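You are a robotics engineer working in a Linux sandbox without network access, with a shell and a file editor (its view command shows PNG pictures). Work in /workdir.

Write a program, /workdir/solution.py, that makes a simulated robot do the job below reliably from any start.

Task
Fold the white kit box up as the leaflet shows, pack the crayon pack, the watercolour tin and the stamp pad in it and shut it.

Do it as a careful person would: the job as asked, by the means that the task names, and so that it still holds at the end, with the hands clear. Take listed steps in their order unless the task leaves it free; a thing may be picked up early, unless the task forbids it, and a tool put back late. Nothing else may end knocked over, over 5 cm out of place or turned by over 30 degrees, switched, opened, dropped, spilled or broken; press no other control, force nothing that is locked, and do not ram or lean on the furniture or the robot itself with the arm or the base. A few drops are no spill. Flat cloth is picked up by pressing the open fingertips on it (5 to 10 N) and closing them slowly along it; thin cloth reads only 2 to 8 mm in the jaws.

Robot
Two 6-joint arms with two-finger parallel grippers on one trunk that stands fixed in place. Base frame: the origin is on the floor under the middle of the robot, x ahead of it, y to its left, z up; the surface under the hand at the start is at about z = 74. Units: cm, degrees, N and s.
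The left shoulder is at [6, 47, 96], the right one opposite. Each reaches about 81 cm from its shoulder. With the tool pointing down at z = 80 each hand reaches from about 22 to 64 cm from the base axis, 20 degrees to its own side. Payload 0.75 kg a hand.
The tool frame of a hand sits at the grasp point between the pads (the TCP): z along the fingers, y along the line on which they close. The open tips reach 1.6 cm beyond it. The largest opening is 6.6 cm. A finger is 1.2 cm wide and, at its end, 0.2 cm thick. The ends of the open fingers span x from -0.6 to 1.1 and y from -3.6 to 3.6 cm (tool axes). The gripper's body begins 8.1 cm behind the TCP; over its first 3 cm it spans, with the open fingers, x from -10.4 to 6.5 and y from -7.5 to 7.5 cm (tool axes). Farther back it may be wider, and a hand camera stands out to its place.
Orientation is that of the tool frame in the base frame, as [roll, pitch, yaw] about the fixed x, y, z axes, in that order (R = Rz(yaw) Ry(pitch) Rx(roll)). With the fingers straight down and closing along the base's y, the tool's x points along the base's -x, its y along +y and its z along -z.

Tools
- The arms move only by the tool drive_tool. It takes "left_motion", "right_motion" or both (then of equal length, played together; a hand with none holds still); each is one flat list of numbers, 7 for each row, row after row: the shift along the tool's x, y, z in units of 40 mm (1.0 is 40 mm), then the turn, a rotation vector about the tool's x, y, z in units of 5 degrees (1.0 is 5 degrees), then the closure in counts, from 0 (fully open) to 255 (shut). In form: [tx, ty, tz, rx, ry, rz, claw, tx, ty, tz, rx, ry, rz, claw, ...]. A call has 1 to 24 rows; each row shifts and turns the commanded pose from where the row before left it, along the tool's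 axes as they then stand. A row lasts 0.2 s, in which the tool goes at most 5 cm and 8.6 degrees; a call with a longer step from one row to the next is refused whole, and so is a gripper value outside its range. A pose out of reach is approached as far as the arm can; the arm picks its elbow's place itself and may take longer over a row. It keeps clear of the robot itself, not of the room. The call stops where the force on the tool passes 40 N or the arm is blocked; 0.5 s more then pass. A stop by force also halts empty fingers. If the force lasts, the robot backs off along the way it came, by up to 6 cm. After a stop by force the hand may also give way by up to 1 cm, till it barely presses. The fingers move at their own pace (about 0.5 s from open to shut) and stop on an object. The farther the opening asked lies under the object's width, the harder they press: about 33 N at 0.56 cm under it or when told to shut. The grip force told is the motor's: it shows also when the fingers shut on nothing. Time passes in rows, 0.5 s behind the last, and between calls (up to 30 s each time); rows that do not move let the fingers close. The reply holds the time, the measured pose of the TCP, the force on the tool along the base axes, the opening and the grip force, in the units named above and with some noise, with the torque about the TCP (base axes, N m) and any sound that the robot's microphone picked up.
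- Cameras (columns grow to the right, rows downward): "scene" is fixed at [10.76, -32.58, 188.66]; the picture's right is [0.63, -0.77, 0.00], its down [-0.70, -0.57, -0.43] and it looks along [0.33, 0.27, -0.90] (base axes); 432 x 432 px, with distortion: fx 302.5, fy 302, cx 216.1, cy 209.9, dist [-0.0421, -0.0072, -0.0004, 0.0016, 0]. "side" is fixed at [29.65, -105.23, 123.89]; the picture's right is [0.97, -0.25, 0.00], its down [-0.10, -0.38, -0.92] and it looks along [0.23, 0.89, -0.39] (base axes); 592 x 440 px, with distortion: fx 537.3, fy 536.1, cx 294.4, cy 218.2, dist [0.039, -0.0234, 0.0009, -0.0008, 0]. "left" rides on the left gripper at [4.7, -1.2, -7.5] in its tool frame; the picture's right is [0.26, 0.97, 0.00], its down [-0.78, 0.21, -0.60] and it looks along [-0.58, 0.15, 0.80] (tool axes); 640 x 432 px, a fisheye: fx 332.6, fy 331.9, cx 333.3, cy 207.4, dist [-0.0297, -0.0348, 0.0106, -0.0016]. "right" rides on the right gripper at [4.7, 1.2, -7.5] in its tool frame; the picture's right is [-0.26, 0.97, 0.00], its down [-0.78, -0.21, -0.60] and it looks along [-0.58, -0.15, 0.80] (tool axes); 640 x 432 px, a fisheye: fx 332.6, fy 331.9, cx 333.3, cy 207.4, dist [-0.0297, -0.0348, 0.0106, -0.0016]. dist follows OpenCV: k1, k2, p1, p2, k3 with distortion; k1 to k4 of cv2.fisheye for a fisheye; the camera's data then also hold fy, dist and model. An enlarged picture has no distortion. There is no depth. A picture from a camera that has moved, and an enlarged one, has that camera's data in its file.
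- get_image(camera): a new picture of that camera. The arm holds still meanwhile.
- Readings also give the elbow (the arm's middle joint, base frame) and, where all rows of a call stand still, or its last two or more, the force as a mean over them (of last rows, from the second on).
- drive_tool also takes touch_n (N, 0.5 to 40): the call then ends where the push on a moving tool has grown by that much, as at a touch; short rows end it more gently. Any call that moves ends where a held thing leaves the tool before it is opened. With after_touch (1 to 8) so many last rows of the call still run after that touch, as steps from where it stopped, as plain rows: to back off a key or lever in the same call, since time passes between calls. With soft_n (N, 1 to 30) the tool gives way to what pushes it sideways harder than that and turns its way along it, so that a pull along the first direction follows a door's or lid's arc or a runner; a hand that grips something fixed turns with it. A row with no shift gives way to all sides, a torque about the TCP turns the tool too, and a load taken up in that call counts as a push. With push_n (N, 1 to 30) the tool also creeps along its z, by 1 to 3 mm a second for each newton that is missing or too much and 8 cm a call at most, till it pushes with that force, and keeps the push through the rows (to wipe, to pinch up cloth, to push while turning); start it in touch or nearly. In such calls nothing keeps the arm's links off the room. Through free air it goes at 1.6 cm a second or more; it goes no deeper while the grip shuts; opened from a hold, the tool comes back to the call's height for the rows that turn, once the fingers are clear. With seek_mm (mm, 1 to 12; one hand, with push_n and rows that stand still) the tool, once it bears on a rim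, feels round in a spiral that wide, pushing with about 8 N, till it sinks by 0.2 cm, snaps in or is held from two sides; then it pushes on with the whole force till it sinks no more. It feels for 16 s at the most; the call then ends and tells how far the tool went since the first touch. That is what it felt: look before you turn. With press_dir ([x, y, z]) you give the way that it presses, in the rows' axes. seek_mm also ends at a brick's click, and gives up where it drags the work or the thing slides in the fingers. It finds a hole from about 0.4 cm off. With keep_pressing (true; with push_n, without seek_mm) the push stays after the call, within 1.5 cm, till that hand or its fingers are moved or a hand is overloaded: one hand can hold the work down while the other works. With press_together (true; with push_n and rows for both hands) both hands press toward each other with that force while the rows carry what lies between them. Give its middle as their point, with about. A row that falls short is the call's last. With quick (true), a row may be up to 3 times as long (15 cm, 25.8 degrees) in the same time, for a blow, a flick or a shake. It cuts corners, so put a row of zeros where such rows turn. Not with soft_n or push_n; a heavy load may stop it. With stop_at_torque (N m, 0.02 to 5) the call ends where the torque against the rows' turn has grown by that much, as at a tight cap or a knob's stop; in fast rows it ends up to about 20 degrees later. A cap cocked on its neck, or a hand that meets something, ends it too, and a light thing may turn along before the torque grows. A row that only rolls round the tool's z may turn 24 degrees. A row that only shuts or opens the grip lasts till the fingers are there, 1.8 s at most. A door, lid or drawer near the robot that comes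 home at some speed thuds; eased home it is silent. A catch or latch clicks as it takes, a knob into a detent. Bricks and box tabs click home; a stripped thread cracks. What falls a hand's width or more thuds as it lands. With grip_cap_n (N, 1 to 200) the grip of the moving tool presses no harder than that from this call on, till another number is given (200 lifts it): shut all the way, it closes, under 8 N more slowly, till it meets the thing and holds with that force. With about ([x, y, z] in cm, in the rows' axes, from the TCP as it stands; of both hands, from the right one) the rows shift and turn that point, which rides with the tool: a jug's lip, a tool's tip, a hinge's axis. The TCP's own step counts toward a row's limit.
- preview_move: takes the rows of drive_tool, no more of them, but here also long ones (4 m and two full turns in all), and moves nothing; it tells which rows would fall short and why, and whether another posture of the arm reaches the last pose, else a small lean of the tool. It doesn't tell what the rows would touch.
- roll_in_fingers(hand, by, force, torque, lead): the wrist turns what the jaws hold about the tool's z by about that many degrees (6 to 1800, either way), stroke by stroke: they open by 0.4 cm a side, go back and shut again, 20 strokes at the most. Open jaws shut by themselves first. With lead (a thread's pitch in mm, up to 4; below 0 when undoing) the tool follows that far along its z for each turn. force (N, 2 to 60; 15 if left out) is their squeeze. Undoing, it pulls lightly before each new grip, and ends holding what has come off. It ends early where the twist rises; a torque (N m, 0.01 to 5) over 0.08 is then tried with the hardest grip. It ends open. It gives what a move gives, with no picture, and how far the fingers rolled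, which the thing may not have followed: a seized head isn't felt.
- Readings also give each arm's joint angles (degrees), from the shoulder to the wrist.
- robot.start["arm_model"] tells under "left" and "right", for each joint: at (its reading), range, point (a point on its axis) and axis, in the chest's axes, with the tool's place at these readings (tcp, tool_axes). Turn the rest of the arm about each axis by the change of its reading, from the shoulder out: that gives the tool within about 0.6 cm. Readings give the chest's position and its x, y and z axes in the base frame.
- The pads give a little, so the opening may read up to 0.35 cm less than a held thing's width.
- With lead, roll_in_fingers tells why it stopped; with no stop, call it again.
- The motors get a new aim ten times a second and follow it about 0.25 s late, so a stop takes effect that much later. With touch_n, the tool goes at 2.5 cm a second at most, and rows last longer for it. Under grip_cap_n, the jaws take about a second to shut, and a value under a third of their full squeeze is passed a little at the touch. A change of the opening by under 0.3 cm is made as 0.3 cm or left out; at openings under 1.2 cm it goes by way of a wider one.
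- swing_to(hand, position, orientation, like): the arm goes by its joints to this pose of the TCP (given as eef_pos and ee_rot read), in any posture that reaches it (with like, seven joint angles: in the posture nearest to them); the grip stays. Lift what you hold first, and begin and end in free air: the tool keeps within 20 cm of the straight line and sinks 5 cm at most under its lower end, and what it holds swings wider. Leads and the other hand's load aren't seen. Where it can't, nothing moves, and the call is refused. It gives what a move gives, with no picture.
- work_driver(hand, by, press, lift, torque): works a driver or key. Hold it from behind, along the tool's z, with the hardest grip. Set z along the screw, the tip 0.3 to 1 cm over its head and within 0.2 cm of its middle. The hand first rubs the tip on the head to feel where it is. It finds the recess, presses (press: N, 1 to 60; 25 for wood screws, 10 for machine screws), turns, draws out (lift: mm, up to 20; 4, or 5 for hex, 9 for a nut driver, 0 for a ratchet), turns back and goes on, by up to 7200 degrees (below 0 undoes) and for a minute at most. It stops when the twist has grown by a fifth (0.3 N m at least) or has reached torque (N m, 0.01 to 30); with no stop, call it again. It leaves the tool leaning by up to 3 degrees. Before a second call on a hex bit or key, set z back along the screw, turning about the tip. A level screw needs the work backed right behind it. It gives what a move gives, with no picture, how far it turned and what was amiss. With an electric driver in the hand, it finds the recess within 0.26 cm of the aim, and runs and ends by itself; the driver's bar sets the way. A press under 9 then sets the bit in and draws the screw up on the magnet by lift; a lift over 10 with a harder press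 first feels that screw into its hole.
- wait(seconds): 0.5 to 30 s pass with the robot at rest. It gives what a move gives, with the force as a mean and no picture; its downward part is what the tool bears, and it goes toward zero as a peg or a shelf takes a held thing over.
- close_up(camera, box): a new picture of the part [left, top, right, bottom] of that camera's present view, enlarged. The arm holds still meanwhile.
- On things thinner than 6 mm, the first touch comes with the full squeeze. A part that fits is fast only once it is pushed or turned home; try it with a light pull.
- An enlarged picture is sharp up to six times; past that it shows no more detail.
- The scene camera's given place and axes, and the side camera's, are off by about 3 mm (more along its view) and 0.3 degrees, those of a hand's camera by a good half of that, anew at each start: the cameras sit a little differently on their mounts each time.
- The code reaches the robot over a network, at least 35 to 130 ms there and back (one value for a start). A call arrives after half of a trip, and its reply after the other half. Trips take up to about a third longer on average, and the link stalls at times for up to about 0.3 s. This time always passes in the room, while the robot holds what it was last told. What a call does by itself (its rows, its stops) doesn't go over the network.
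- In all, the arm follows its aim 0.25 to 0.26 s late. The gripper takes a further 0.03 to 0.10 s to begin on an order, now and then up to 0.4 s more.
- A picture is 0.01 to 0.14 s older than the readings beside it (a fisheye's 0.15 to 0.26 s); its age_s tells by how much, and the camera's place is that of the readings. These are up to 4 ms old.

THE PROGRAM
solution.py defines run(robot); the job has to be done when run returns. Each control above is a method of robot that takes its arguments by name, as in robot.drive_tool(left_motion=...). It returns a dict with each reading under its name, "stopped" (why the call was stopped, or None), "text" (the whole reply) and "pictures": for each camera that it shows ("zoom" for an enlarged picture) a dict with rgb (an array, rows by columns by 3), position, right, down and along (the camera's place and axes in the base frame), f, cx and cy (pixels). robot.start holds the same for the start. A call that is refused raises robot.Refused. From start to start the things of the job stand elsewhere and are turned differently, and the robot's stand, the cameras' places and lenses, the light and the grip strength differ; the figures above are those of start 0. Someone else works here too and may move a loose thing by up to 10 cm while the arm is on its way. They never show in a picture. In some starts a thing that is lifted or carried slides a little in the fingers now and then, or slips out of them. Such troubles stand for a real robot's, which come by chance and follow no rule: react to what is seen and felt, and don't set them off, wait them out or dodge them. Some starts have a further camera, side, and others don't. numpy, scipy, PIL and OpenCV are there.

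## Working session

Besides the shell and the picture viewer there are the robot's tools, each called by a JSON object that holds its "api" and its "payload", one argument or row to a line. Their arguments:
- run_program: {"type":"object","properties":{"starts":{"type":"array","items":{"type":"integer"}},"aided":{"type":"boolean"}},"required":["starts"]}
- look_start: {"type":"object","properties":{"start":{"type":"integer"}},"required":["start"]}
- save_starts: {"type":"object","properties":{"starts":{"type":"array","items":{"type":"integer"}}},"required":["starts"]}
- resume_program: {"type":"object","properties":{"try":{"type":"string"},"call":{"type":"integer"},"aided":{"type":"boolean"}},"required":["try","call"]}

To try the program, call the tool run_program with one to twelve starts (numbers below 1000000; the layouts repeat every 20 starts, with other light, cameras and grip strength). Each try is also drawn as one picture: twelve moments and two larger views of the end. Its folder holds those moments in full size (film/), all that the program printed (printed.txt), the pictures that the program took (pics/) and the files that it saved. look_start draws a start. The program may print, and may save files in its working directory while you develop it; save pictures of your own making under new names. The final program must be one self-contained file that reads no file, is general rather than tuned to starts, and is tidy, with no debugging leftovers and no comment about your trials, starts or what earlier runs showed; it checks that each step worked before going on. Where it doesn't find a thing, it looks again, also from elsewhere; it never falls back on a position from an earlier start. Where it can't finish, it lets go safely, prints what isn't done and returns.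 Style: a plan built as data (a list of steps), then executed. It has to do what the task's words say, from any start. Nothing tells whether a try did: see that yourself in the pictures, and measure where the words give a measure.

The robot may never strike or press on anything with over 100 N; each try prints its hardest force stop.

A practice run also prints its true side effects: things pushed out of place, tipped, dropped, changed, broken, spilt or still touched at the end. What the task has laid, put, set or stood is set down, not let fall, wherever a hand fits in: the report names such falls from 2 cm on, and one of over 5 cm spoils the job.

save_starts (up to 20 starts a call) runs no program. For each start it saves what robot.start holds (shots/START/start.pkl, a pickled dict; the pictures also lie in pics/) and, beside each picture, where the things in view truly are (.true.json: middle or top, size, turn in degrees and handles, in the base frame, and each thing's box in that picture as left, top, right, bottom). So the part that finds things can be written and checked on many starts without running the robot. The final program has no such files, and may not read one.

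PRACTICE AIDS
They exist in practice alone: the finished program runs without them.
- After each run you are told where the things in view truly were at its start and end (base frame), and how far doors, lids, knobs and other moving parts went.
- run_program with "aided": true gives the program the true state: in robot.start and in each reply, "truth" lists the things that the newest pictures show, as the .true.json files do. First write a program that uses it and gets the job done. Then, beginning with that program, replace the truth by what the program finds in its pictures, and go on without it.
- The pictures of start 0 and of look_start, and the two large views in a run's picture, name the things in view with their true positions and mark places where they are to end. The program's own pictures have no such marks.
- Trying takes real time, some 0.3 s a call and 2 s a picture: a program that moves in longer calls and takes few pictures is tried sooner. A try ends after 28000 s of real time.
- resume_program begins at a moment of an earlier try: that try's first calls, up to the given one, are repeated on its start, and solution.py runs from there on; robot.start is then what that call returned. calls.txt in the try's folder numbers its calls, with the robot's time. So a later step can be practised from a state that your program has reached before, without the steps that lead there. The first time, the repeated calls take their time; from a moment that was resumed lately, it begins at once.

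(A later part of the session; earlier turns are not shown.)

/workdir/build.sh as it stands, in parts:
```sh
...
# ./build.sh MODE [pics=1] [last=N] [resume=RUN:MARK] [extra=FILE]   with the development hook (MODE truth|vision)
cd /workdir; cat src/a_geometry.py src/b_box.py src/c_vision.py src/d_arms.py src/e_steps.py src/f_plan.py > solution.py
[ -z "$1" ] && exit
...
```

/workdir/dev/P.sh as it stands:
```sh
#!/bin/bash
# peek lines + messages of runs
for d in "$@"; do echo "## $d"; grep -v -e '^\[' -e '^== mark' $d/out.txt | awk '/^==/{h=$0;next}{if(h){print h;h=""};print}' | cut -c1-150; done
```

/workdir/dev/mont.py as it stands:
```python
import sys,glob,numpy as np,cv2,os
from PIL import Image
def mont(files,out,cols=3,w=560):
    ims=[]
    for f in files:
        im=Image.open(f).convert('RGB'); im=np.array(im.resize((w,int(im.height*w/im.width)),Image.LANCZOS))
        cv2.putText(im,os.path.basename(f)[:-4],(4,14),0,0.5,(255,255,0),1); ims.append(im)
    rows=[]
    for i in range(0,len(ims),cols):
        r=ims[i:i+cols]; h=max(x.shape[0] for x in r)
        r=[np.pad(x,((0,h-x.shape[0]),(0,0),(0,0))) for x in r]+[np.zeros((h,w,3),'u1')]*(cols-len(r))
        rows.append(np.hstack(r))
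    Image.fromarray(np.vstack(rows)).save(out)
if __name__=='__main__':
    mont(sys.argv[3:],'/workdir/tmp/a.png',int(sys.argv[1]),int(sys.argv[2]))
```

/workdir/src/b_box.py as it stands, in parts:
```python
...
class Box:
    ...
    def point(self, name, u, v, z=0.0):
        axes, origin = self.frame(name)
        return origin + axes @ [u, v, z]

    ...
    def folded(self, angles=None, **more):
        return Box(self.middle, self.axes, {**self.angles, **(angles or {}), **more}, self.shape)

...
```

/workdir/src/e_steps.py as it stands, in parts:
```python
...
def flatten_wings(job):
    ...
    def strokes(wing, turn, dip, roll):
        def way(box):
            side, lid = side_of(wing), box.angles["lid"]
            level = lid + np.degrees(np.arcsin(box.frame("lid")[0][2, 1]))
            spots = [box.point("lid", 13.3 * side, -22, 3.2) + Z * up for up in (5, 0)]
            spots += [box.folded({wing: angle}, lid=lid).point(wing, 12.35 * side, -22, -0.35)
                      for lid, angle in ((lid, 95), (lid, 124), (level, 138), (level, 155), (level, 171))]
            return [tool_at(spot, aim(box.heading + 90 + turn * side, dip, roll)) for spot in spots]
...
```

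```bash
cd /workdir && cat src/d_arms.py; for s in 15 13 9 16; do dev/P.sh runs/090_start$s | grep -v "^  ~[345]" ; done
```

```text
# ---------------------------------------------------------------- the arms

STIFFNESS = np.array([0.75, 4.0, 4.2, 2.0, 3.0, 2.0])  # N m for each degree that a joint trails
LOAD_STEP = 4.0  # by how much a pressing force grows in one row
PARKED = {LEFT: tool_at([31, 28, 96], aim(-62, 58), OPEN), RIGHT: tool_at([28, -36, 99], aim(55, 60), OPEN)}
ASIDE = {LEFT: tool_at([40, 47, 101], aim(-70, 48), OPEN), RIGHT: tool_at([38, -48, 103], aim(65, 48), OPEN)}


def other_hand(hand):
    return LEFT if hand == RIGHT else RIGHT


def play_limits(q):
    """How far each joint's aim must lead, moving backward and forward, to overcome its friction."""
    shoulder = np.interp(q[1], [-10, 20, 60], [1.65, 2.35, 2.7])
    return np.array([-0.18, -shoulder, -0.85, -0.2, -0.3, -0.2]), np.array([0.22, 0.0, 0.0, 0.2, 0.2, 0.2])


def track_ease(track):
    """How well a track of joint angles keeps off the limits and the singular postures; 1 is ample."""
    if track is None:
        return -9.0
    return min(np.minimum(track - JOINT_MIN, JOINT_MAX - track).min() / 10, (np.abs(track[:, 4]).min() - 4) / 18,
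               (track[:, 2].min() - ELBOW_BEND - 8) / 15)


def best_posture(hand, way):
    """The ease of a way and the joint angles at its start from which it is easiest."""
    options = [(min(track_ease(follow(hand, way, q)), 1.0) - 0.3 * (q[4] < 0), q) for q in postures(hand, way[0])]
    return max(options, key=lambda option: option[0], default=(-9.0, None))


def way_ease(hand, way, boxes=(), zones=KEEP_OUT):
    """How comfortable a way is, given the box's state at each of its poses; 1 is ample, 0 too tight."""
    ease = best_posture(hand, way)[0]
    if ease > -1:
        ease = min(ease, *(room_gap(hand_points(hand, pose), zones) / 1.5 for pose in way),
                   *(hand_points(hand, pose, BODY_ONLY)[:, 2].min() - TABLE for pose in way),
                   *(hand_gap(hand, pose, box.points(), BODY_ONLY) for pose, box in zip(way, boxes)))
    return ease


class Arm:
    """What is asked of one arm, and what has been sent to get it there."""

    def __init__(self, hand):
        self.hand = hand
        self.q = np.zeros(6)       # the joint readings that are wanted
        self.opening = OPEN
        self.error = np.zeros(6)   # true joint angles less their readings, as its camera tells
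        self.force = 0.0           # the force that the tool is to press down with
        self.load = 0.0            # the part of it that has been taken up
        self.strain = np.zeros(6)  # the wanted angles plus the deflection that gives this load
        self.play = np.zeros(6)
        self.sent = None

    @property
    def pose(self):
        return Pose(*forward(self.hand, self.q + self.error)[:2], self.opening)

    def row(self, q, opening):
        """The row of drive_tool that brings the readings to q in spite of friction and load."""
        q, self.load = np.clip(q, JOINT_MIN + 1, JOINT_MAX - 1), min(self.force, self.load + LOAD_STEP)
        strain = q - jacobian(self.hand, q)[2] * self.load / STIFFNESS if self.load else q
        self.play = np.clip(self.play + 5 * (strain - self.strain), *play_limits(q))
        self.q, self.opening, self.strain = q, opening, strain
        place, axes = forward(self.hand, strain + self.play)[:2]
        shift, turn = self.sent.R.T @ (place - self.sent.p), to_rotvec(self.sent.R.T @ axes)
        share = min(1.0, 4.9 / (np.linalg.norm(shift) + 1e-9), np.radians(8.5) / (np.linalg.norm(turn) + 1e-9))
        self.sent = self.sent.toward(Pose(place, axes, opening), share)
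        return [*(shift * share / 4), *(np.degrees(turn) * share / 5), 255 * (1 - np.clip(opening / OPEN, 0, 1))]


class Arms:
    """Moves the hands through true poses and keeps the robot's latest readings."""

    def __init__(self, robot):
        self.robot, self.readings = robot, robot.start
        self.arm = {hand: Arm(hand) for hand in HANDS}
        self.clicks = 0
        for hand in HANDS:
            self.arm[hand].opening = self.width(hand)
            self.accept_readings(hand)

    def call(self, tool, **arguments):
        try:
            self.readings = getattr(self.robot, tool)(**arguments)
        except self.robot.Refused as refusal:
            raise Setback(f"{tool} was refused: {refusal}") from refusal
        self.clicks += str(self.readings.get("heard")).count("click")
        return self.readings

    def pose(self, hand):
        return self.arm[hand].pose

    def width(self, hand):
        return self.readings[f"{hand}_width"]

    def read_pose(self, hand):
        axes = Rotation.from_euler("xyz", self.readings[f"{hand}_ee_rot"], degrees=True).as_matrix()
        return Pose(np.array(self.readings[f"{hand}_eef_pos"]), axes, self.width(hand))

    def read_joints(self, hand):
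        q = np.delete(self.readings[f"{hand}_joint angles"], 2)
        exact = follow(hand, [self.read_pose(hand)], q) if abs(q[4]) > 8 else None
        return q if exact is None else exact[0]

    def reached(self, hand):
        """The true pose that the readings stand for."""
        return Pose(*forward(hand, self.read_joints(hand) + self.arm[hand].error)[:2], self.width(hand))

    def accept_readings(self, hand):
        """Go on from where the arm is, as the robot does after a stop."""
        arm = self.arm[hand]
        arm.q = arm.strain = self.read_joints(hand)
        arm.sent, arm.play, arm.force, arm.load = self.read_pose(hand), np.zeros(6), 0.0, 0.0

    def accept_posture(self, hand):
        """Near its singular posture the wrist may have turned over; then plan on from the posture it is in."""
        arm, read = self.arm[hand], self.read_joints(hand)
        if np.abs(read - arm.q)[3:].max() > 60:
            choices = [read + wrap(q - read) for q in postures(hand, Pose(*forward(hand, arm.q)[:2], 0))]
            arm.q = arm.strain = min(choices, key=lambda q: np.abs(q - read).sum(), default=read)

    def play(self, tracks, **options):
        """Send tracks of (joint readings, opening) to one arm or, in step, to both."""
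        while any(tracks.values()):
            rows = {f"{hand}_motion": [float(x) for q, opening in track[:24] for x in self.arm[hand].row(q, opening)]
                    for hand, track in tracks.items()}
            reply = self.call("drive_tool", **rows, **options)
            stopped, done = reply["stopped"] or "", 24
            if "held thing left" in stopped:
                # A springy panel gives this report too, so the steps judge by the jaws' width.
                row = re.search(r"row (\d+)", stopped)
                count = len(next(iter(tracks.values())))
                done = min(int(row.group(1)) - 1 if row else 23, count - 1)
                for hand, arm in self.arm.items():
                    arm.sent = self.read_pose(hand)
                    tracks.setdefault(hand, [(arm.q, arm.opening)] * count)
            elif stopped:
                for hand in HANDS:
                    self.accept_readings(hand)
                raise Setback(stopped.split("(the readings")[0])
            elif "out of reach" in reply["text"]:
                # The call ends with the row that fell short; after a near miss the others still follow.
                short = re.search(r"row (\d+):.*short by ([\d.]+) cm and ([\d.]+) deg", reply["text"])
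                if not short or float(short[2]) > 1.2 or float(short[3]) > 9:
                    for hand in tracks:
                        self.accept_readings(hand)
                    raise Setback("a pose is out of reach")
                done = int(short[1])
                for hand in tracks:
                    arm = self.arm[hand]
                    arm.sent = Pose(*forward(hand, self.read_joints(hand) + arm.strain - arm.q + arm.play)[:2], arm.opening)
            tracks = {hand: track[done:] for hand, track in tracks.items()}
        for hand in tracks:
            self.accept_posture(hand)

    def move(self, ways, pace=2.8, **options):
        """Take one hand, or both in step, through lists of poses, `pace` cm in each row."""
        tracks = {hand: [] for hand in ways}
        last = {hand: self.pose(hand) for hand in ways}
        joints = {hand: self.arm[hand].q + self.arm[hand].error for hand in ways}
        for goals in zip(*ways.values()):
            goals = dict(zip(ways, goals))
            length = max(max(np.linalg.norm(goal.p - last[hand].p) / pace,
                             angle_between(last[hand].R, goal.R) / min(6.0, 3 * pace)) for hand, goal in goals.items())
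            count = max(1, int(np.ceil(length - 1e-3)))
            for count in (count, 2 * count, 4 * count):
                legs = {hand: [last[hand].toward(goal, (i + 1) / count) for i in range(count)]
                        for hand, goal in goals.items()}
                angles = {hand: follow(hand, leg, joints[hand]) for hand, leg in legs.items()}
                for hand, q in angles.items():
                    if q is None or (q < JOINT_MIN - 8).any() or (q > JOINT_MAX + 8).any():
                        raise Setback(f"a way is beyond the {hand} arm's joints")
                if max(np.abs(np.diff([joints[hand], *q], axis=0)).max() for hand, q in angles.items()) < 18:
                    break
            for hand, leg in legs.items():
                tracks[hand] += [(q - self.arm[hand].error, pose.opening) for q, pose in zip(angles[hand], leg)]
                last[hand], joints[hand] = leg[-1], angles[hand][-1]
        self.play(tracks, **options)

    def go(self, hand, *way, **options):
        self.move({hand: way}, **options)

    def settle(self, goals):
        """Bring free hands to their poses, and make good what the readings show to be missing."""
        self.move({hand: [goal] for hand, goal in goals.items()}, pace=2.0)
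        missing = {hand: goal.tip - self.reached(hand).tip for hand, goal in goals.items()}
        if max(np.linalg.norm(miss) for miss in missing.values()) > 0.25:
            self.move({hand: [goals[hand].shifted(np.clip(miss, -1, 1))] for hand, miss in missing.items()})

    def jaws(self, hands, opening, **options):
        self.play({hand: [(self.arm[hand].q, opening)] * 2 for hand in hands}, **options)

    def wait(self, seconds):
        self.call("wait", seconds=seconds)

    def bear(self, forces):
        """Press down with these forces from the height at which the tools now stand."""
        ways, rows = {}, 1 + int(max(0, *(force - self.arm[hand].load for hand, force in forces.items())) / LOAD_STEP)
        for hand, force in forces.items():
            self.arm[hand].force = force
            ways[hand] = [self.pose(hand).shifted(Z * (self.reached(hand).tip - self.pose(hand).tip)[2])] * rows
        self.move(ways)

    def press(self, goals, force):
        """Land with the fingertips at the goals and keep pressing down there."""
        self.move({hand: [goal.shifted(Z * 1.5)] for hand, goal in goals.items()})
        self.move({hand: [goal] for hand, goal in goals.items()}, pace=0.8)
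        for _ in range(4):
            before = [self.reached(hand).tip[2] for hand in goals]
            self.bear(dict.fromkeys(goals, force))
            if max(height - self.reached(hand).tip[2] for hand, height in zip(goals, before)) < 0.15:
                break

    def lift(self, hands, height):
        """Stop pressing and rise straight up."""
        for hand in hands:
            self.arm[hand].force = 0.0
        self.move({hand: [self.reached(hand).opened(self.arm[hand].opening).shifted(Z * up) for up in (0.2, height)]
                   for hand in hands}, pace=2.0)

    def swing(self, hand, q):
        """Go to the joint readings q by swing_to, which also fixes the commanded pose outright."""
        arm = self.arm[hand]
        place, axes = forward(hand, q)[:2]
        reply = self.call("swing_to", hand=hand, position=place.tolist(), like=np.insert(q, 2, 0).tolist(),
                          orientation=Rotation.from_matrix(axes).as_euler("xyz", degrees=True).tolist())
        self.accept_readings(hand)
        if reply["stopped"]:
            raise Setback(reply["stopped"])
        arm.sent, arm.play = Pose(place, axes, arm.opening), np.clip(q - arm.q, *play_limits(q))

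    def free_gap(self, hand, pose, cloud):
        """Room round a travelling hand: to the table, the keep-out zones, the box and the other arm."""
        points = hand_points(hand, pose)
        return min(room_gap(points), points[:, 2].min() - TABLE, hand_gap(hand, pose, cloud),
                   arms_gap({hand: pose, other_hand(hand): self.pose(other_hand(hand))}) - 1.5)

    def travel(self, hand, goal, box, q=None):
        """Go through free air to a pose, by the joints, over the box if need be."""
        arm, cloud = self.arm[hand], box.points()
        if arm.force:
            self.lift([hand], 7)
        start = arm.q + arm.error
        q = best_posture(hand, [goal])[1] if q is None else q
        if q is None:
            raise Setback("a pose is out of reach")
        if start[4] * q[4] < 0:
            high = PARKED[hand].shifted(Z * 8)
            before, after = postures(hand, high)[::1 if start[4] > 0 else -1]
            before, after = (np.clip(joints, JOINT_MIN + 40, JOINT_MAX - 40) for joints in (before, after))
            self.travel(hand, Pose(*forward(hand, before)[:2], goal.opening), box, before)
            self.swing(hand, after)
            start = arm.q + arm.error
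        here = arm.pose
        needed = min(2.5, *(self.free_gap(hand, pose.opened(goal.opening), cloud) - 0.3 for pose in (here, goal)))
        best = (-99, None)
        for rise, back in ((0, 0), (5, 0), (5, 4), (10, 0), (10, 4), (16, 0), (16, 4), (24, 0)):
            top = max(here.p[2], goal.p[2]) + rise
            vias = [follow(hand, [pose.backed(back).shifted(Z * min(top - pose.p[2], rise + 8))], joints)
                    for pose, joints in ((here, start), (goal, q))] if rise else []
            stops = [start, *(via[0] for via in vias if track_ease(via) > 0), q]
            track = np.vstack([np.linspace(a, b, 2 + int(max(
                np.abs(b - a).sum() / 11, np.abs(b - a).max() / 5.5,
                np.linalg.norm(forward(hand, a)[0] - forward(hand, b)[0]) / 2.6)))[1:] for a, b in zip(stops, stops[1:])])
            gap = min(self.free_gap(hand, Pose(*forward(hand, joints)[:2], goal.opening), cloud) for joints in track[::2])
            best = max(best, (gap, track), key=lambda option: option[0])
            if gap >= needed:
                break
        if best[0] < min(needed, 0.0) - 0.5:
            raise Setback(f"no free way for the {hand} hand")
        self.play({hand: [(joints - arm.error, goal.opening) for joints in best[1]]})

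    def park(self, hand, box):
        if np.linalg.norm(self.pose(hand).p - PARKED[hand].p) > 3 or angle_between(self.pose(hand).R, PARKED[hand].R) > 20:
            self.travel(hand, PARKED[hand], box)
            self.swing(hand, self.arm[hand].q)
## runs/090_start15
== roll the inner wall over
  [363] TXT stopped in row 1 (right hand): the held thing left the tool; the commanded pose is now the measured one
  [407] TXT heard: click, click
== flatten the wings
  ~622 go back=19 lid=7 flap=58 NW=99 FW=62 th -2 R in lid [  5.3 -22.4  -0.2] [3. 0. 4.]
  ~626 wait back=19 lid=3 flap=58 NW=99 FW=62 th -2 R in lid [  4.8 -22.6  -0.4] [-2. -1.  3.]
  ~630 go back=19 lid=5 flap=58 NW=99 FW=62 th -2 R in lid [  8.7 -22.3   3.8] [-9. -4.  0.]
  ~633 go back=19 lid=5 flap=58 NW=99 FW=62 th -2 R in lid [ 13.1 -22.7   8.7] [-1.  1. -4.]
  ~667 go back=20 lid=7 flap=58 NW=99 FW=63 th -6 R in lid [  5.4 -22.5  -0.1] [ 2. -0.  4.]
  ~671 wait back=20 lid=4 flap=58 NW=99 FW=63 th -6 R in lid [  4.8 -22.8  -0.4] [-1. -0.  2.]
  ~675 go back=20 lid=5 flap=58 NW=99 FW=63 th -6 R in lid [  8.8 -22.2   3.8] [-8. -3.  2.]
  ~678 go back=20 lid=5 flap=58 NW=99 FW=63 th -6 R in lid [ 13.3 -22.7   8.5] [ 0.  0. -5.]
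  ~731 go back=20 lid=6 flap=58 NW=99 FW=63 th 2 R in lid [  5.3 -22.3  -0.1] [3. 0. 3.]
  ~735 wait back=20 lid=3 flap=58 NW=99 FW=63 th 2 R in lid [  4.8 -22.5  -0.4] [1. 0. 3.]
  ~739 go back=20 lid=5 flap=58 NW=99 FW=63 th 2 R in lid [  8.6 -22.3   3.8] [-10.  -4.   1.]
  ~742 go back=20 lid=5 flap=58 NW=99 FW=63 th 2 R in lid [ 13.1 -22.8   8.4] [-0. -1. -5.]
NOT DONE flatten the wings
END [38.3  1.8 74.1] th -2 up [ 0. -0.] front=90 top=80 inner=100 back=22 lid=7 flap=58 near=89 NFE=90 NBE=91 NW=100 far=89 FFE=90 FBE=90 FW=63 real 2
## runs/090_start13
== crease the inner wall as a handle
  [60] TXT left hand out of reach, approached as far as the arm can: row 5 (row 5: the arm would meet the robot's body; short by 1.4 cm and 1.0 degree
crease the inner wall as a handle: a pose is out of reach
  [108] TXT left hand out of reach, approached as far as the arm can: row 5 (row 5: the arm would meet the robot's body; short by 0.7 cm and 1.0 degre
  [109] TXT left hand out of reach, approached as far as the arm can: row 1 (row 1: the arm would meet the robot's body; short by 0.6 cm and 3.0 degre
  [110] TXT left hand out of reach, approached as far as the arm can: row 1 (row 1: the arm would meet the robot's body; short by 0.8 cm and 2.0 degre
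  [111] TXT left hand out of reach, approached as far as the arm can: row 1 (row 1: the arm would meet the robot's body; short by 0.9 cm and 2.0 degre
== roll the inner wall over
  [426] TXT stopped in row 1 (right hand): the held thing left the tool; the commanded pose is now the measured one
  [432] TXT stopped in row 1 (right hand): the held thing left the tool; the commanded pose is now the measured one
  [437] TXT stopped in row 1 (right hand): the held thing left the tool; the commanded pose is now the measured one
  [493] TXT heard: click, click
== flatten the wings
  ~639 go back=19 lid=-0 flap=58 NW=163 FW=63 th 3 R in lid [ -6.2 -21.7   1.4] [-8. -3.  6.]
  ~643 wait back=19 lid=-0 flap=58 NW=167 FW=63 th 3 R in lid [ -6.4 -22.    1.1] [0. 1. 6.]
  ~647 go back=19 lid=5 flap=58 NW=99 FW=63 th 3 R in lid [ -9.3 -20.    6.7] [ 6.  6. -3.]
  ~650 go back=19 lid=5 flap=61 NW=99 FW=63 th 3 R in lid [-13.8 -20.8  11.3] [-1. -1. -5.]
  ~663 go back=19 lid=-0 flap=58 NW=99 FW=164 th 3 R in lid [  5.5 -21.6   1.4] [4. 2. 6.]
  ~667 wait back=19 lid=-0 flap=58 NW=99 FW=172 th 3 R in lid [  4.9 -21.8   0.9] [2. 2. 4.]
  ~671 go back=19 lid=5 flap=58 NW=99 FW=101 th 3 R in lid [  8.5 -21.8   3.3] [-10.  -4.   2.]
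  ~674 go back=19 lid=5 flap=58 NW=99 FW=101 th 3 R in lid [ 12.9 -22.1   7.9] [-2. -0. -5.]
== pack the watercolour tin
  [710] TXT stopped in row 1 (left hand): the force on the tool passed its limit at 56 N (the readings are from after the stop); the commanded pose is
pack the watercolour tin: stopped in row 1 (left hand): the force on the tool passed its limit at 56 N 
== shut the lid
END [38.2  2.4 74.1] th 3 up [-0.  0.] front=90 top=80 inner=100 back=87 lid=95 flap=87 near=90 NFE=90 NBE=91 NW=102 far=89 FFE=90 FBE=88 FW=100 real 
## runs/090_start9
== roll the inner wall over
  [457] TXT heard: click, click
== flatten the wings
  ~604 go back=19 lid=-0 flap=57 NW=172 FW=64 th 2 R in lid [ -5.8 -21.9   0.8] [-8. -3.  7.]
  ~608 wait back=19 lid=-0 flap=57 NW=172 FW=64 th 2 R in lid [ -5.8 -22.    0.8] [ 1.  4. 10.]
  ~612 go back=19 lid=5 flap=57 NW=102 FW=64 th 2 R in lid [ -8.9 -20.1   6.2] [ 8.  5. -4.]
  ~615 go back=19 lid=5 flap=57 NW=102 FW=64 th 2 R in lid [-13.3 -20.7  10.8] [-0. -0. -6.]
  ~628 go back=19 lid=-0 flap=57 NW=102 FW=165 th 2 R in lid [  6.1 -21.8   1.3] [4. 2. 6.]
  ~632 wait back=19 lid=-0 flap=57 NW=102 FW=172 th 2 R in lid [  5.7 -22.    1. ] [5. 2. 9.]
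  ~636 go back=19 lid=5 flap=57 NW=102 FW=102 th 2 R in lid [  9.  -22.    3.3] [-10.  -4.   2.]
  ~639 go back=19 lid=5 flap=57 NW=102 FW=102 th 2 R in lid [ 13.4 -22.4   7.8] [-2.  0. -5.]
== pack the crayon pack
pack the crayon pack: the hand does not hold the crayon pack
== shut the lid
shut the lid: the lid jams
END [38.4  2.1 74.1] th 2 up [-0. -0.] front=90 top=80 inner=100 back=88 lid=95 flap=87 near=89 NFE=90 NBE=98 NW=104 far=89 FFE=90 FBE=92 FW=107 real 
## runs/090_start16
== roll the inner wall over
  [376] TXT stopped in row 1 (right hand): the held thing left the tool; the commanded pose is now the measured one
  [381] TXT stopped in row 1 (right hand): the held thing left the tool; the commanded pose is now the measured one
  [386] TXT stopped in row 1 (right hand): the held thing left the tool; the commanded pose is now the measured one
  [433] TXT heard: click, click
== flatten the wings
  ~602 go back=20 lid=-0 flap=57 NW=102 FW=164 th 2 R in lid [  5.4 -22.5   1.1] [ 2. -0.  6.]
  ~606 wait back=20 lid=-0 flap=57 NW=102 FW=172 th 2 R in lid [  5.  -22.5   0.6] [6. 2. 8.]
  ~610 go back=20 lid=5 flap=57 NW=102 FW=102 th 2 R in lid [  8.4 -22.6   2.8] [-9. -4.  2.]
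  ~613 go back=20 lid=5 flap=57 NW=102 FW=102 th 2 R in lid [ 12.6 -23.1   7.8] [-2.  1. -4.]
== shut the lid
END [39.3  1.8 74.1] th 1 up [-0.  0.] front=90 top=80 inner=100 back=86 lid=97 flap=87 near=91 NFE=90 NBE=94 NW=99 far=90 FFE=90 FBE=90 FW=99 real 22
```

```bash
cd /workdir && cat dev/peek.py && cat dev/raw.py && grep -n "^  *~6[23]\|^\[6[23]" runs/090_start10/out.txt | head -20; sed -n 625,645p runs/090_start10/calls.txt | cut -c1-200
```

```text
# ---- truth after every wait (and jaws) in chosen functions
PEEK_IN = ('straddle_wall', 'press_home', 'rock_inner_wall')
PEEK_NAMES = ('front', 'top', 'inner', 'near', 'far', 'near front ear', 'far front ear')
def peek(arms, tag):
    spy = arms.robot; job = JOB[0]
    if type(spy.robot).__name__ == 'Fake': return
    keep = arms.readings; spy.fresh = []
    job.eyes.view('scene', job.box.points(), None); job.eyes.view('side', job.box.points(), None)
    t = from_truth(spy.truth, spy.fresh, job.box) or job.box; spy.shots = []
    tilt = np.degrees(np.arcsin(t.axes[2, :2]))
    if STATE['step'] > 7:
        return print(f'  ~{spy.n} {tag}', ' '.join(f'{SHORT[k]}={t.angles[k]:.0f}' for k in ('back', 'lid', 'flap', *WINGS)), f'th {t.heading:.0f}', 'R in lid', np.round(t.local(arms.reached(RIGHT).tip, 'lid'), 1), np.round(arms.readings['right_force']), flush=True)
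    print(f'  ~{spy.n} {tag}', ' '.join(f'{t.angles[k]:.0f}' for k in PEEK_NAMES), f'd{np.round(t.axes.T @ (t.middle - job.box.middle), 1)[:2]}', f'up{np.round(tilt)}' if abs(tilt).max() > 2 else '',
          *(f"{h[0].upper()} {' '.join(f'{x:.1f}' for x in t.local(arms.reached(h).tip))} w{arms.width(h):.1f} F{arms.readings[h + '_force'][2]:.0f}" for h in HANDS if hand_gap(h, arms.reached(h), t.points()) < 1.5), flush=True)
JOB = [None]
_init = Job.__init__
def init(job, robot): _init(job, robot); JOB[0] = job
Job.__init__ = init
def peeking(name):
    old = getattr(Arms, name)
    def new(arms, *a, **k):
        old(arms, *a, **k); caller = sys._getframe(1).f_code.co_name
        if (caller, name) in PEEKS and a[:1] != (3,): peek(arms, name)
    setattr(Arms, name, new)
PEEKS = {('flatten_wings', 'go'), ('flatten_wings', 'wait'), ('straddle_wall', 'wait'), ('straddle_wall', 'jaws'), ('press_home', 'wait')}
for name in ('go', 'wait', 'jaws'): peeking(name)
"""raw pictures of log entries: python3 dev/raw.py RUN:N[:cams] ..."""
import sys,glob,pickle,os
fs=[]
for a in sys.argv[1:]:
    r,n,*c=a.split(':'); d=glob.glob(f'/workdir/runs/{r}*')[0]; L=pickle.load(open(d+'/log.pkl','rb'))
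    e=min(L,key=lambda e:abs(e['n']-int(n)))
    fs+=[d+'/'+p['rgb'] for cam,p,_ in e['shots'] if not c or cam in c[0]]
os.system(f'python3 /workdir/dev/mont.py {4 if len(fs)>6 else 3 if len(fs)>4 else 2} {480 if len(fs)>6 else 600 if len(fs)>4 else 800} '+' '.join(fs))
14:[62] 54s drag: [36.4 -3.6 74.2] th 25 up [-0.  0.]  | L [-0.4 14.6  0.3] e[ 0.8  0.5 -0. ] F[ 6 -3  7] w0.0 | R [ -2.4 -20.9   0. ] e[-0.2  0.2 -0. ] F[-10   0  15] w0.0
127:  ~622 go back=21 lid=5 flap=55 NW=98 FW=63 th 3 R in lid [ -9.  -20.2   6.8] [ 7.  4. -3.]
128:  ~625 go back=21 lid=5 flap=54 NW=98 FW=63 th 3 R in lid [-13.4 -20.8  11.3] [ 0. -1. -6.]
129:[629] 802s flatten_wings: [38.3  1.8 77. ] th 3 up [-0. 21.] lid=5 NW=98 | L [ -0.2 -11.    1.6] e[-0.1 -0.2  0.1] F[ 2  3 18] w0.0
130:[634] 812s approach: [38.3  1.8 77. ] th 3 up [ 0. 21.]  | L [ -0.2 -11.1   1.3] e[-0.1 -0.2  0.1] F[ 3  4 19] w0.0
131:  ~638 go back=21 lid=5 flap=55 NW=98 FW=63 th 3 R in lid [  5.5 -22.4   0.2] [4. 1. 3.]
625 802.4 s close_up
626 802.5 s close_up
627 802.6 s close_up
628 802.7 s get_image
629 802.8 s get_image
630 808.7 s drive_tool
631 811.9 s drive_tool
632 812.0 s close_up
633 812.1 s close_up
634 812.2 s get_image
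635 813.1 s drive_tool
636 817.1 s drive_tool
637 817.2 s close_up
638 817.3 s close_up
639 818.3 s drive_tool
640 823.9 s wait
641 823.9 s close_up
642 824.0 s close_up
643 825.0 s drive_tool
644 828.8 s drive_tool
645 828.9 s close_up
```

```bash
cd /workdir && python3 dev/raw.py 090_start10:634 090_start10:642
```

```text
(no output)
```

View /workdir/tmp/a.png

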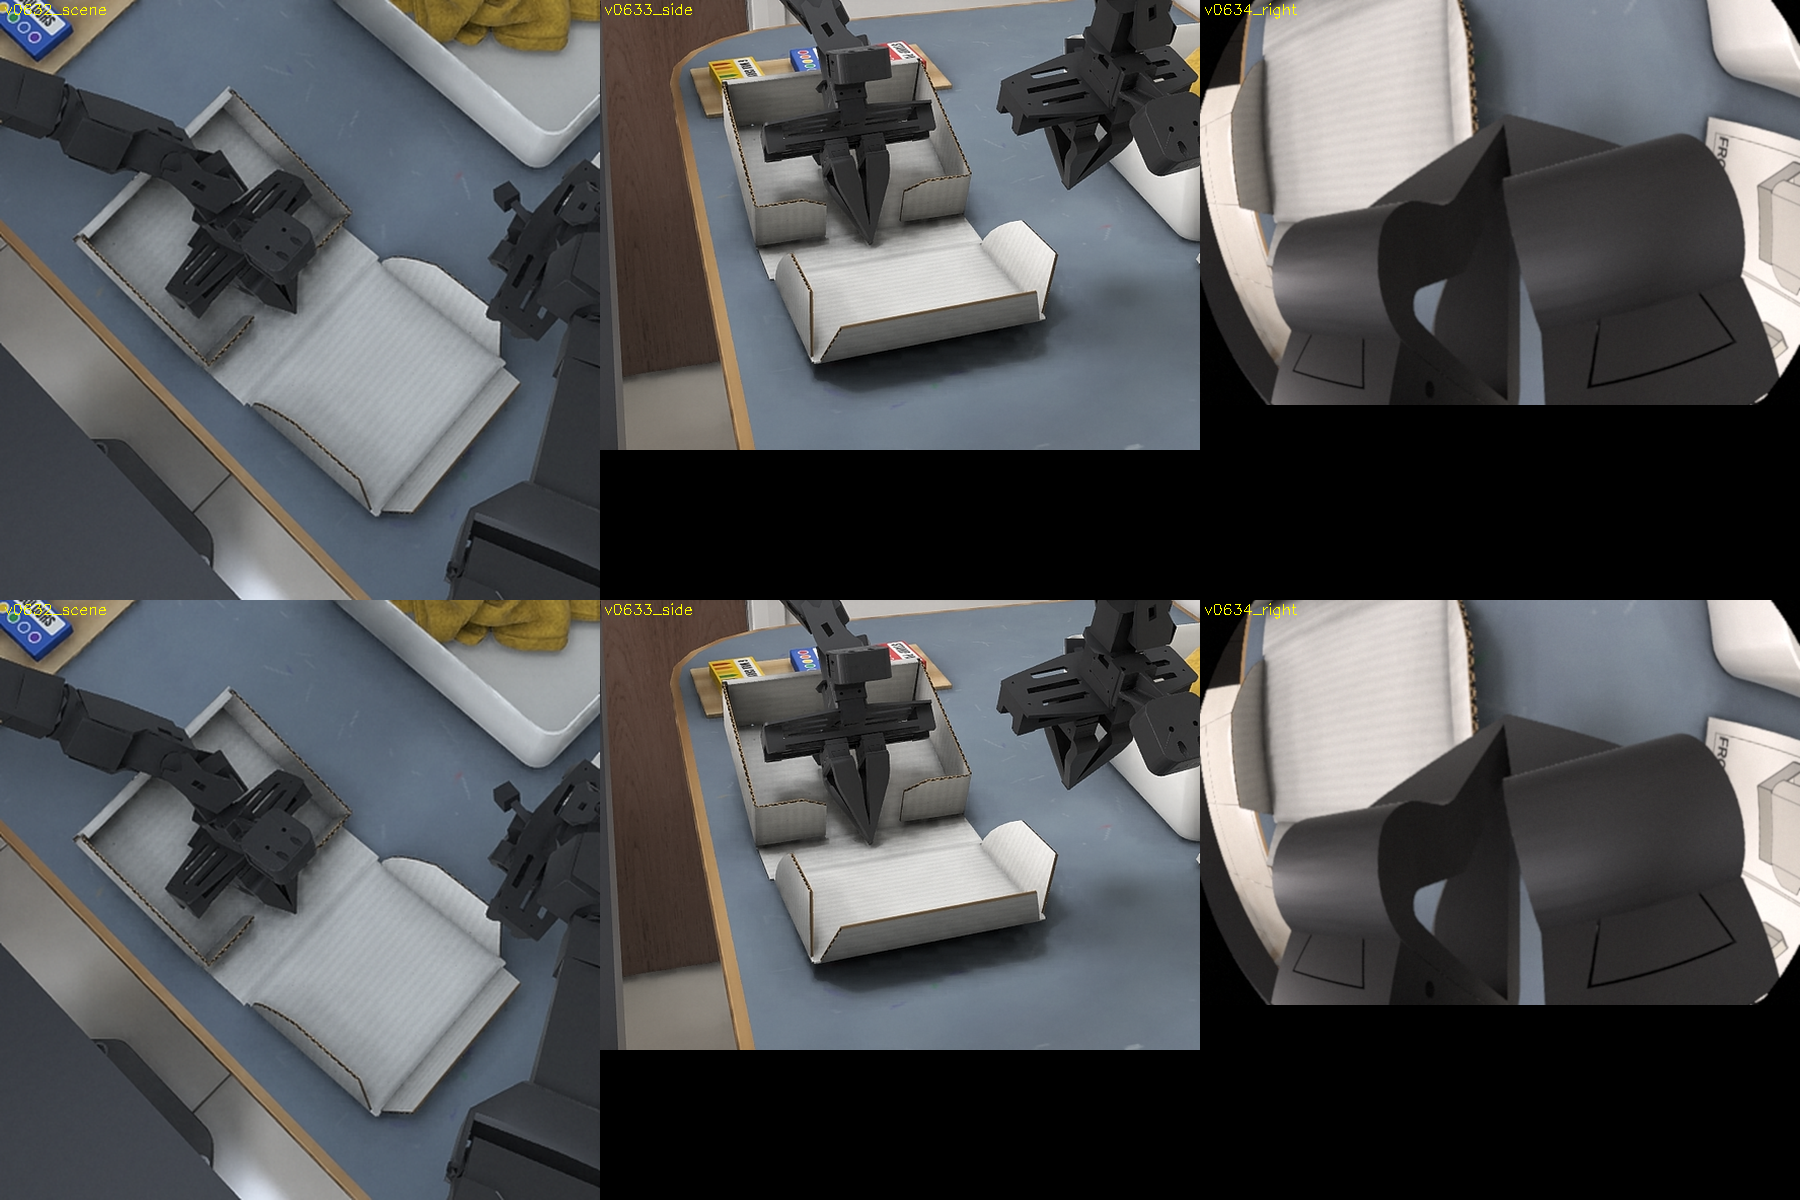

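```bash
cd /workdir && ls runs/090_start10 | grep -v "^v0" | head; ls runs/090_start10/v063[5-9]* runs/090_start10/v064[0-9]* 2>/dev/null; ls runs/090_start10/pics | tail -5; ls runs/090_start10/pics | wc -l
```

```text
calls.txt
film
film.png
log.pkl
marks.pkl
out.txt
pics
printed.txt
solution.py
runs/090_start10/v0637_scene.png
runs/090_start10/v0638_side.png
runs/090_start10/v0641_scene.png
runs/090_start10/v0642_side.png
runs/090_start10/v0645_scene.png
runs/090_start10/v0646_side.png
runs/090_start10/v0648_scene.png
runs/090_start10/v0649_side.png
869_zoom.png
870_left.json
870_left.png
871_right.json
871_right.png
772
```

```bash
cd /workdir && python3 dev/mont.py 2 800 runs/090_start10/v0637_scene.png runs/090_start10/v0638_side.png runs/090_start10/v0641_scene.png runs/090_start10/v0642_side.png
```

```text
(no output)
```

View /workdir/tmp/a.png

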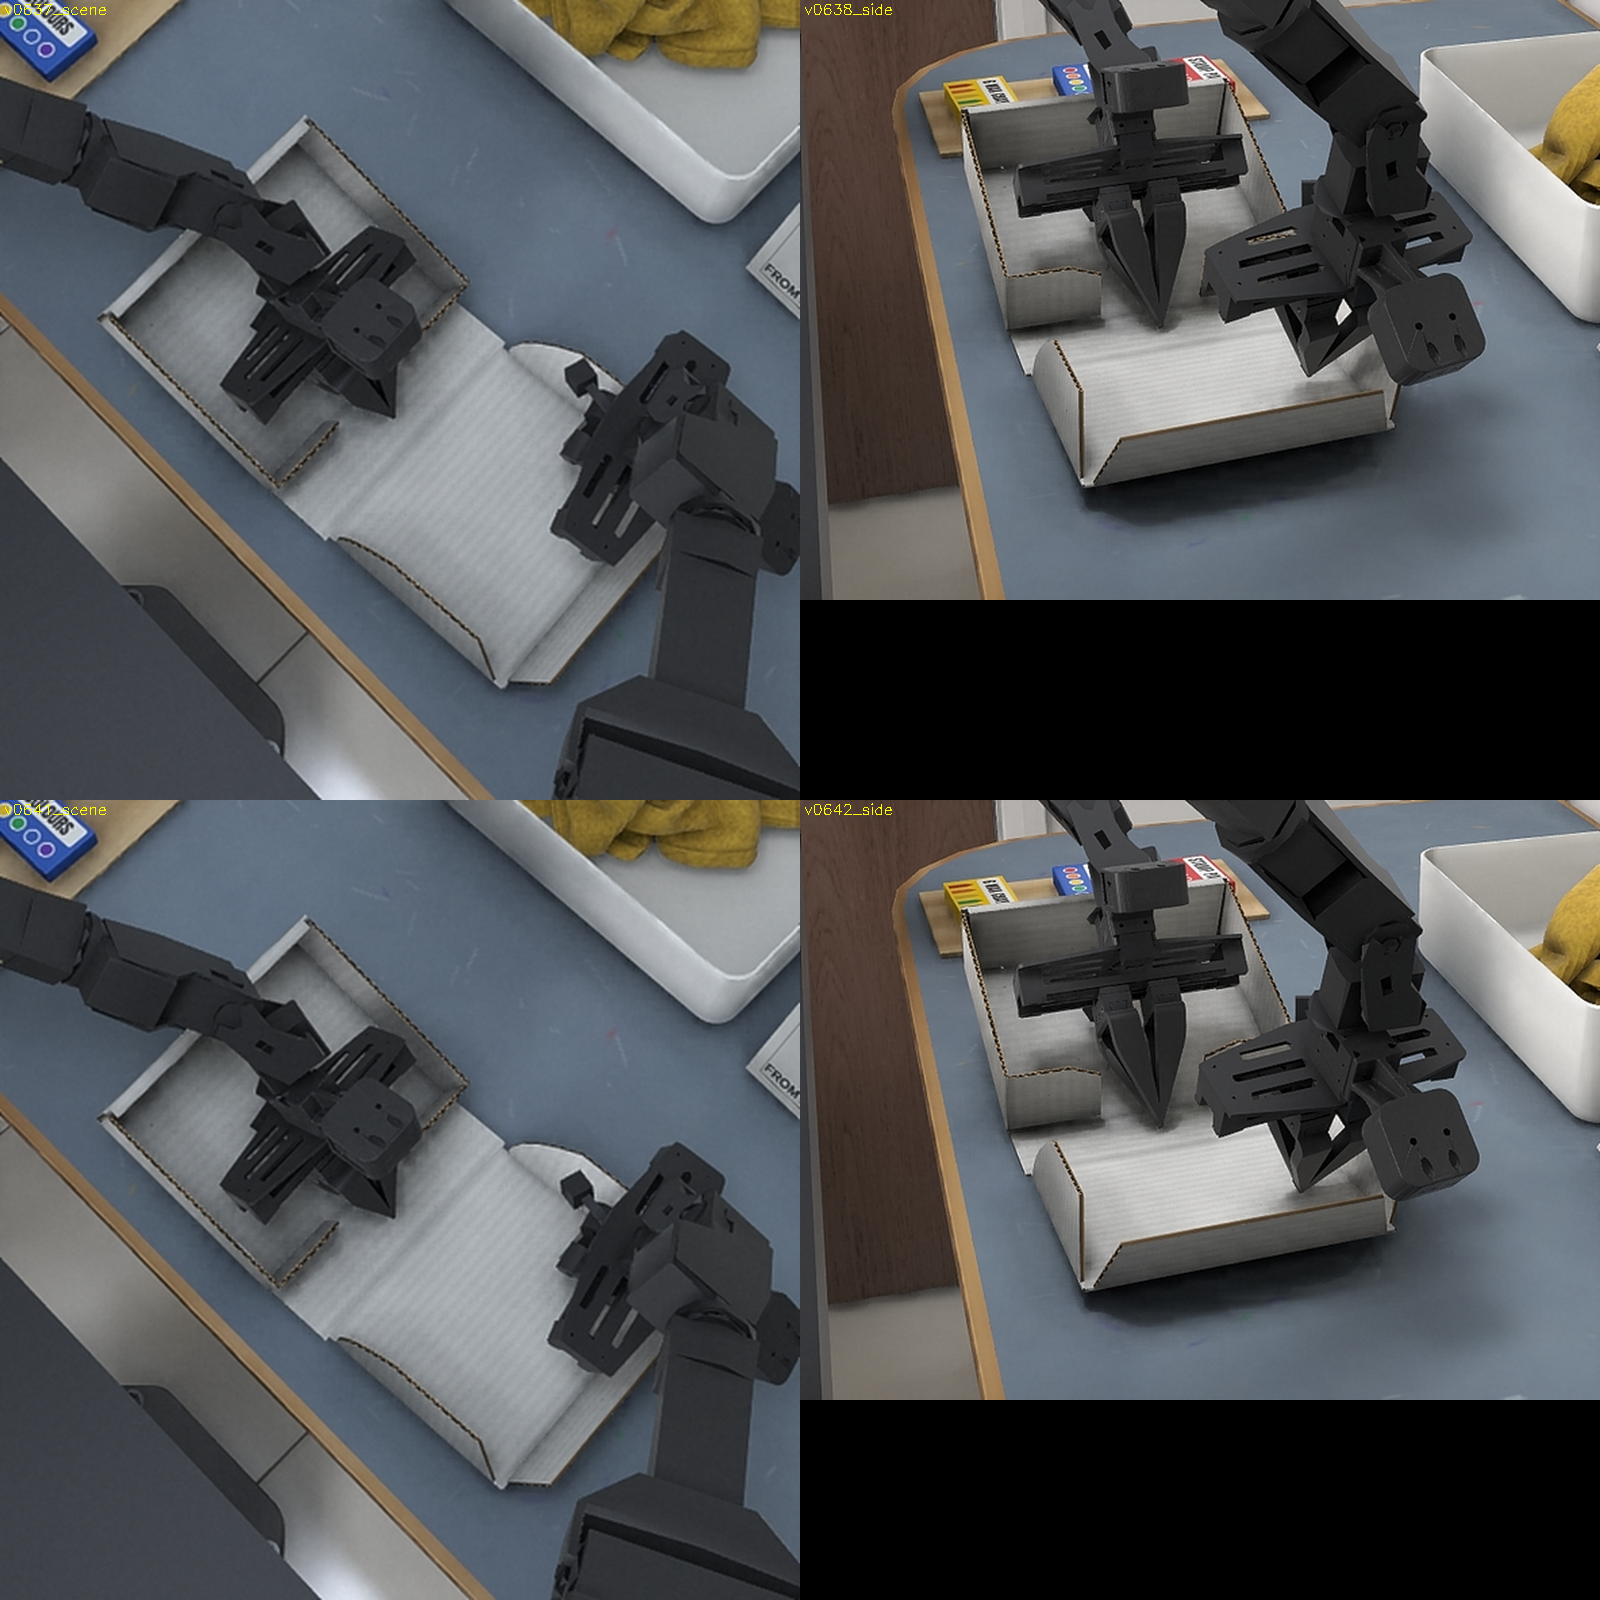

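```bash
cd /workdir
python3 - <<'E'
import re
p='src/e_steps.py'; s=open(p).read()
s=s.replace('''            spots = [box.point("lid", 13.3 * side, -22, 3.2) + Z * up for up in (5, 0)]
            spots += [box.folded({wing: angle}, lid=lid).point(wing, 12.35 * side, -22, -0.35)
                      for lid, angle in ((lid, 95), (lid, 124), (level, 138), (level, 155), (level, 171))]''','''            spots = [box.point("lid", 13.8 * side, -22, 2.1) + Z * up for up in (6, 0)]
            spots += [box.folded({wing: angle}, lid=lid).point(wing, out * side, -22, -0.35) for lid, angle, out in (
                (lid, 85, 11.2), (lid, 124, 11.5), (level, 138, 12.0), (level, 155, 12.2), (level, 171, 12.35))]''')
open(p,'w').write(s)
E
grep -n -A14 "== pack the watercolour" runs/090_start13/out.txt | cut -c1-330; sed -n 700,715p runs/090_start13/calls.txt | cut -c1-100
```

```text
152:== pack the watercolour tin
153-[692] 902s watercolour tin: [43.  31.2 74.8] -74 in box [ 6.9 28.1  0.8] 12/23 views 2  tilt 0 fresh True off [-3.4 -0.4  0.2] 10 w6.6
154-[696] 905s watercolour tin: [45.7 31.5 74.7] -85 in box [ 9.6 28.3  0.7] 33/33 views 3  tilt 0 fresh True off [-0.7 -0.1  0.1] -1 w6.6
155-[700] 907s watercolour tin: [45.7 31.5 74.6] -85 in box [ 9.7 28.3  0.6] 34/34 views 3  tilt 0 fresh True off [-0.7 -0.1  0.1] -1 w6.6
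156-  [710] TXT stopped in row 1 (left hand): the force on the tool passed its limit at 56 N (the readings are from after the stop); the commanded pose is now the measured one
157-pack the watercolour tin: stopped in row 1 (left hand): the force on the tool passed its limit at 56 N 
158-[720] 931s <lambda>: [38.5  2.4 74.1] th 3 up [-0.  0.] 
159-[724] 934s watercolour tin: [46.3 31.9 75.2] -85 in box [10.2 28.6  1.2] 9/17 views 2  tilt 0 fresh True off [-0.6  0.2  0.6] -2 w6.58
160-[728] 938s watercolour tin: [46.2 31.7 74.7] -84 in box [10.2 28.4  0.7] 34/34 views 3  tilt 0 fresh True off [-0.7 -0.   0.1] -1 w6.58
161-[735] 948s pack: [38.5  2.3 74.2] th 3 up [ 0. -0.] lid=4 NBE=92 FBE=91
162-[738] 948s watercolour tin: [40.8  2.9 80.9] -86 in box [2.8 0.1 6.8] 19/21 views 3  tilt 1 fresh True off [-0.4  0.1 -0.2] -0 w4.95
163-[748] 957s watercolour tin: [41.5  2.9 73.5] -85 in box [ 3.6  0.  -0.6] 27/42 views 3  tilt 0 fresh True off [-0.4  0.1 -0.7] 1 w5.76
164-[752] 957s carry_out: [38.5  2.3 74.2] th 3 up [ 0. -0.] 
165-== mark 16 call 752 t 957
166-== pack the crayon pack
700 907.5 s get_image
701 909.0 s drive_tool
702 909.8 s drive_tool
703 911.4 s drive_tool
704 917.3 s drive_tool
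705 918.6 s drive_tool
706 919.4 s drive_tool
707 920.2 s drive_tool
708 921.7 s drive_tool
709 922.5 s drive_tool
710 923.5 s drive_tool
711 924.3 s drive_tool
712 925.5 s drive_tool
713 928.6 s drive_tool
714 929.5 s swing_to
715 930.3 s swing_to
```

```bash
cd /workdir && grep -n -A60 "== pack the crayon" runs/090_start9/out.txt | cut -c1-260
```

```text
147:== pack the crayon pack
148-[689] 856s crayon pack: [40.9 29.9 75.9] -84 in box [ 3.7 27.7  1.8] 10/16 views 2  tilt 0 fresh True off [-0.3 -0.7  1.3] 1 w5.76
149-[693] 859s crayon pack: [41.1 30.2 75.6] -85 in box [ 4.  28.   1.6] 25/28 views 3  tilt 0 fresh True off [-0.1 -0.4  1. ] -0 w6.56
150-pack the crayon pack: the hand does not hold the crayon pack
151-[712] 881s <lambda>: [38.1  2.1 74.1] th 2 up [-0.  0.] 
152-[716] 883s crayon pack: [42.7 29.2 74.3] -90 in box [ 5.6 26.8  0.2] 9/16 views 2  tilt 0 fresh True off [-0.4  0.  -0.3] -3 w6.58
153-[720] 887s crayon pack: [43.  29.2 74.5] -87 in box [ 5.9 26.8  0.4] 24/28 views 3  tilt 0 fresh True off [-0.1  0.  -0.1] -0 w6.58
154-[726] 895s pack: [38.1  2.1 74.1] th 2 up [-0.  0.] lid=1
155-[729] 895s crayon pack: [35.2  2.2 81.9] -88 in box [-3.1  0.1  7.7] 22/22 views 3  tilt 0 fresh True off [ 0.1  0.1 -0.5] -1 w5.1
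156-[740] 905s crayon pack: [34.6  2.  74.4] -88 in box [-3.7 -0.1  0.2] 26/32 views 3  tilt 0 fresh True off [0.1 0.1 0.1] -0 w6.01
157-[744] 905s carry_out: [38.1  2.1 74.1] th 2 up [-0.  0.] lid=7
158-== mark 17 call 744 t 905
159-== pack the stamp pad
160-[748] 909s stamp pad: [59.5 31.5 74.4] -88 in box [22.4 28.3  0.2] 19/22 views 2  tilt 0 fresh True off [-0.1  0.1 -0.2] -4 w6.01
161-[752] 914s stamp pad: [59.5 31.4 74.4] -85 in box [22.5 28.2  0.2] 33/34 views 3  tilt 0 fresh True off [-0.1 -0.  -0.2] -1 w6.6
162-[759] 924s pack: [38.1  2.1 74.1] th 2 up [-0.  0.] flap=62
163-[762] 924s stamp pad: [38.2  2.1 81.5] -90 in box [-0.  -0.   7.3] 20/21 views 3  tilt 1 fresh True off [ 0.2 -0.5 -0.3] -2 w5.15
164-[773] 933s stamp pad: [38.2  3.  75.6] -88 in box [0.  0.9 1.5] 25/31 views 3  tilt 2 fresh True off [ 0.1  0.1 -0.4] -0 w6.05
165-[777] 933s carry_out: [38.1  2.1 74.1] th 2 up [-0.  0.] lid=4 flap=57
166-== mark 18 call 777 t 933
167-== shut the lid
168-[781] 938s approach: [38.1  2.1 74.1] th 2 up [-0.  0.] 
169-[789] 947s approach: [38.2  2.  74.1] th 2 up [0. 0.] back=24 lid=8 | L [-0.2  7.8  5.4] e[-0.1  0.1 -0.1] F[-1  2 21] w0.0
170-[796] 965s raise_back: [38.2  2.  74.1] th 2 up [-0.  0.] back=46 lid=20 | L [-0.3  7.8  5.4] e[-0.1  0.1 -0.1] F[ 0  1 21] w0.0 ## off [0.2 0.  0. ] 0d lid-8
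171-[800] 967s approach: [38.2  2.  74.1] th 2 up [-0.  0.] back=43 | L [-0.3  7.8  5.4] e[-0.1  0.1 -0.1] F[ 1  0 21] w0.0
172-[805] 972s span_back: [38.2  2.  74.1] th 2 up [-0.  0.] back=90 lid=50 | L [-0.2  7.7  5.3] e[-0.1  0.1 -0.1] F[ 0  1 21] w0.0 | R [ 0.4 -6.6  6.2] e[ 0.1 -0.  -0.1] F[-1 -3 -4] w6.58
173-[811] 979s approach: [38.2  2.  74.1] th 2 up [-0. -0.]  | R [ 0.5 -6.5  6.4] e[0.2 0.1 0.1] F[-1 -2 -5] w6.58
174-shut the lid: the lid jams
175-[831] 1002s <lambda>: [38.2  1.9 74.1] th 2 up [-0.  0.] back=44 lid=37 flap=64 NBE=98 ## off [0. 0. 0.] 0d lid+7 flap+52
176-[835] 1009s approach: [38.2  1.9 74.1] th 2 up [0. 0.] back=47 FBE=99 ## off [ 0.1  0.  -0. ] 0d flap+52 FW+7
177-[843] 1018s approach: [38.2  1.9 74.1] th 2 up [-0. -0.] flap=117 | L [0.3 7.7 5.4] e[-0.  -0.1 -0.1] F[ 4 -1 20] w0.0 ## off [ 0.1  0.  -0. ] 0d FW+7
178-[848] 1023s span_back: [38.2  1.9 74.1] th 2 up [ 0. -0.] back=87 lid=57 flap=64 NBE=89 NW=104 FBE=89 | L [0.4 7.6 5.4] e[-0.  -0.  -0.1] F[ 5 -1 19] w0.0 | R [ 0.  -6.4  6.1] e[-0.   0.  -0.1] F[-1 -2 -4] w6.58 ## off [0.1 0.1 0. ] 0d NBE+8 FW+7
179-[854] 1030s approach: [38.2  1.9 74.2] th 2 up [-0.  0.] NW=101 | R [ 0.2 -6.3  6.5] e[0.1 0.2 0.2] F[ 1  0 -5] w6.58 ## off [ 0.1  0.2 -0. ] 0d NBE+8 FW+7
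180-[879] 1074s carry_out: [38.3  2.  74.1] th 2 up [-0.  0.] lid=94 flap=86 NBE=98 FBE=92 ## off [0.1 0.1 0. ] 0d FW+7
181-== mark 19 call 879 t 1074
182-END [38.4  2.1 74.1] th 2 up [-0. -0.] front=90 top=80 inner=100 back=88 lid=95 flap=87 near=89 NFE=90 NBE=98 NW=104 far=89 FFE=90 FBE=92 FW=107 real 2352
```

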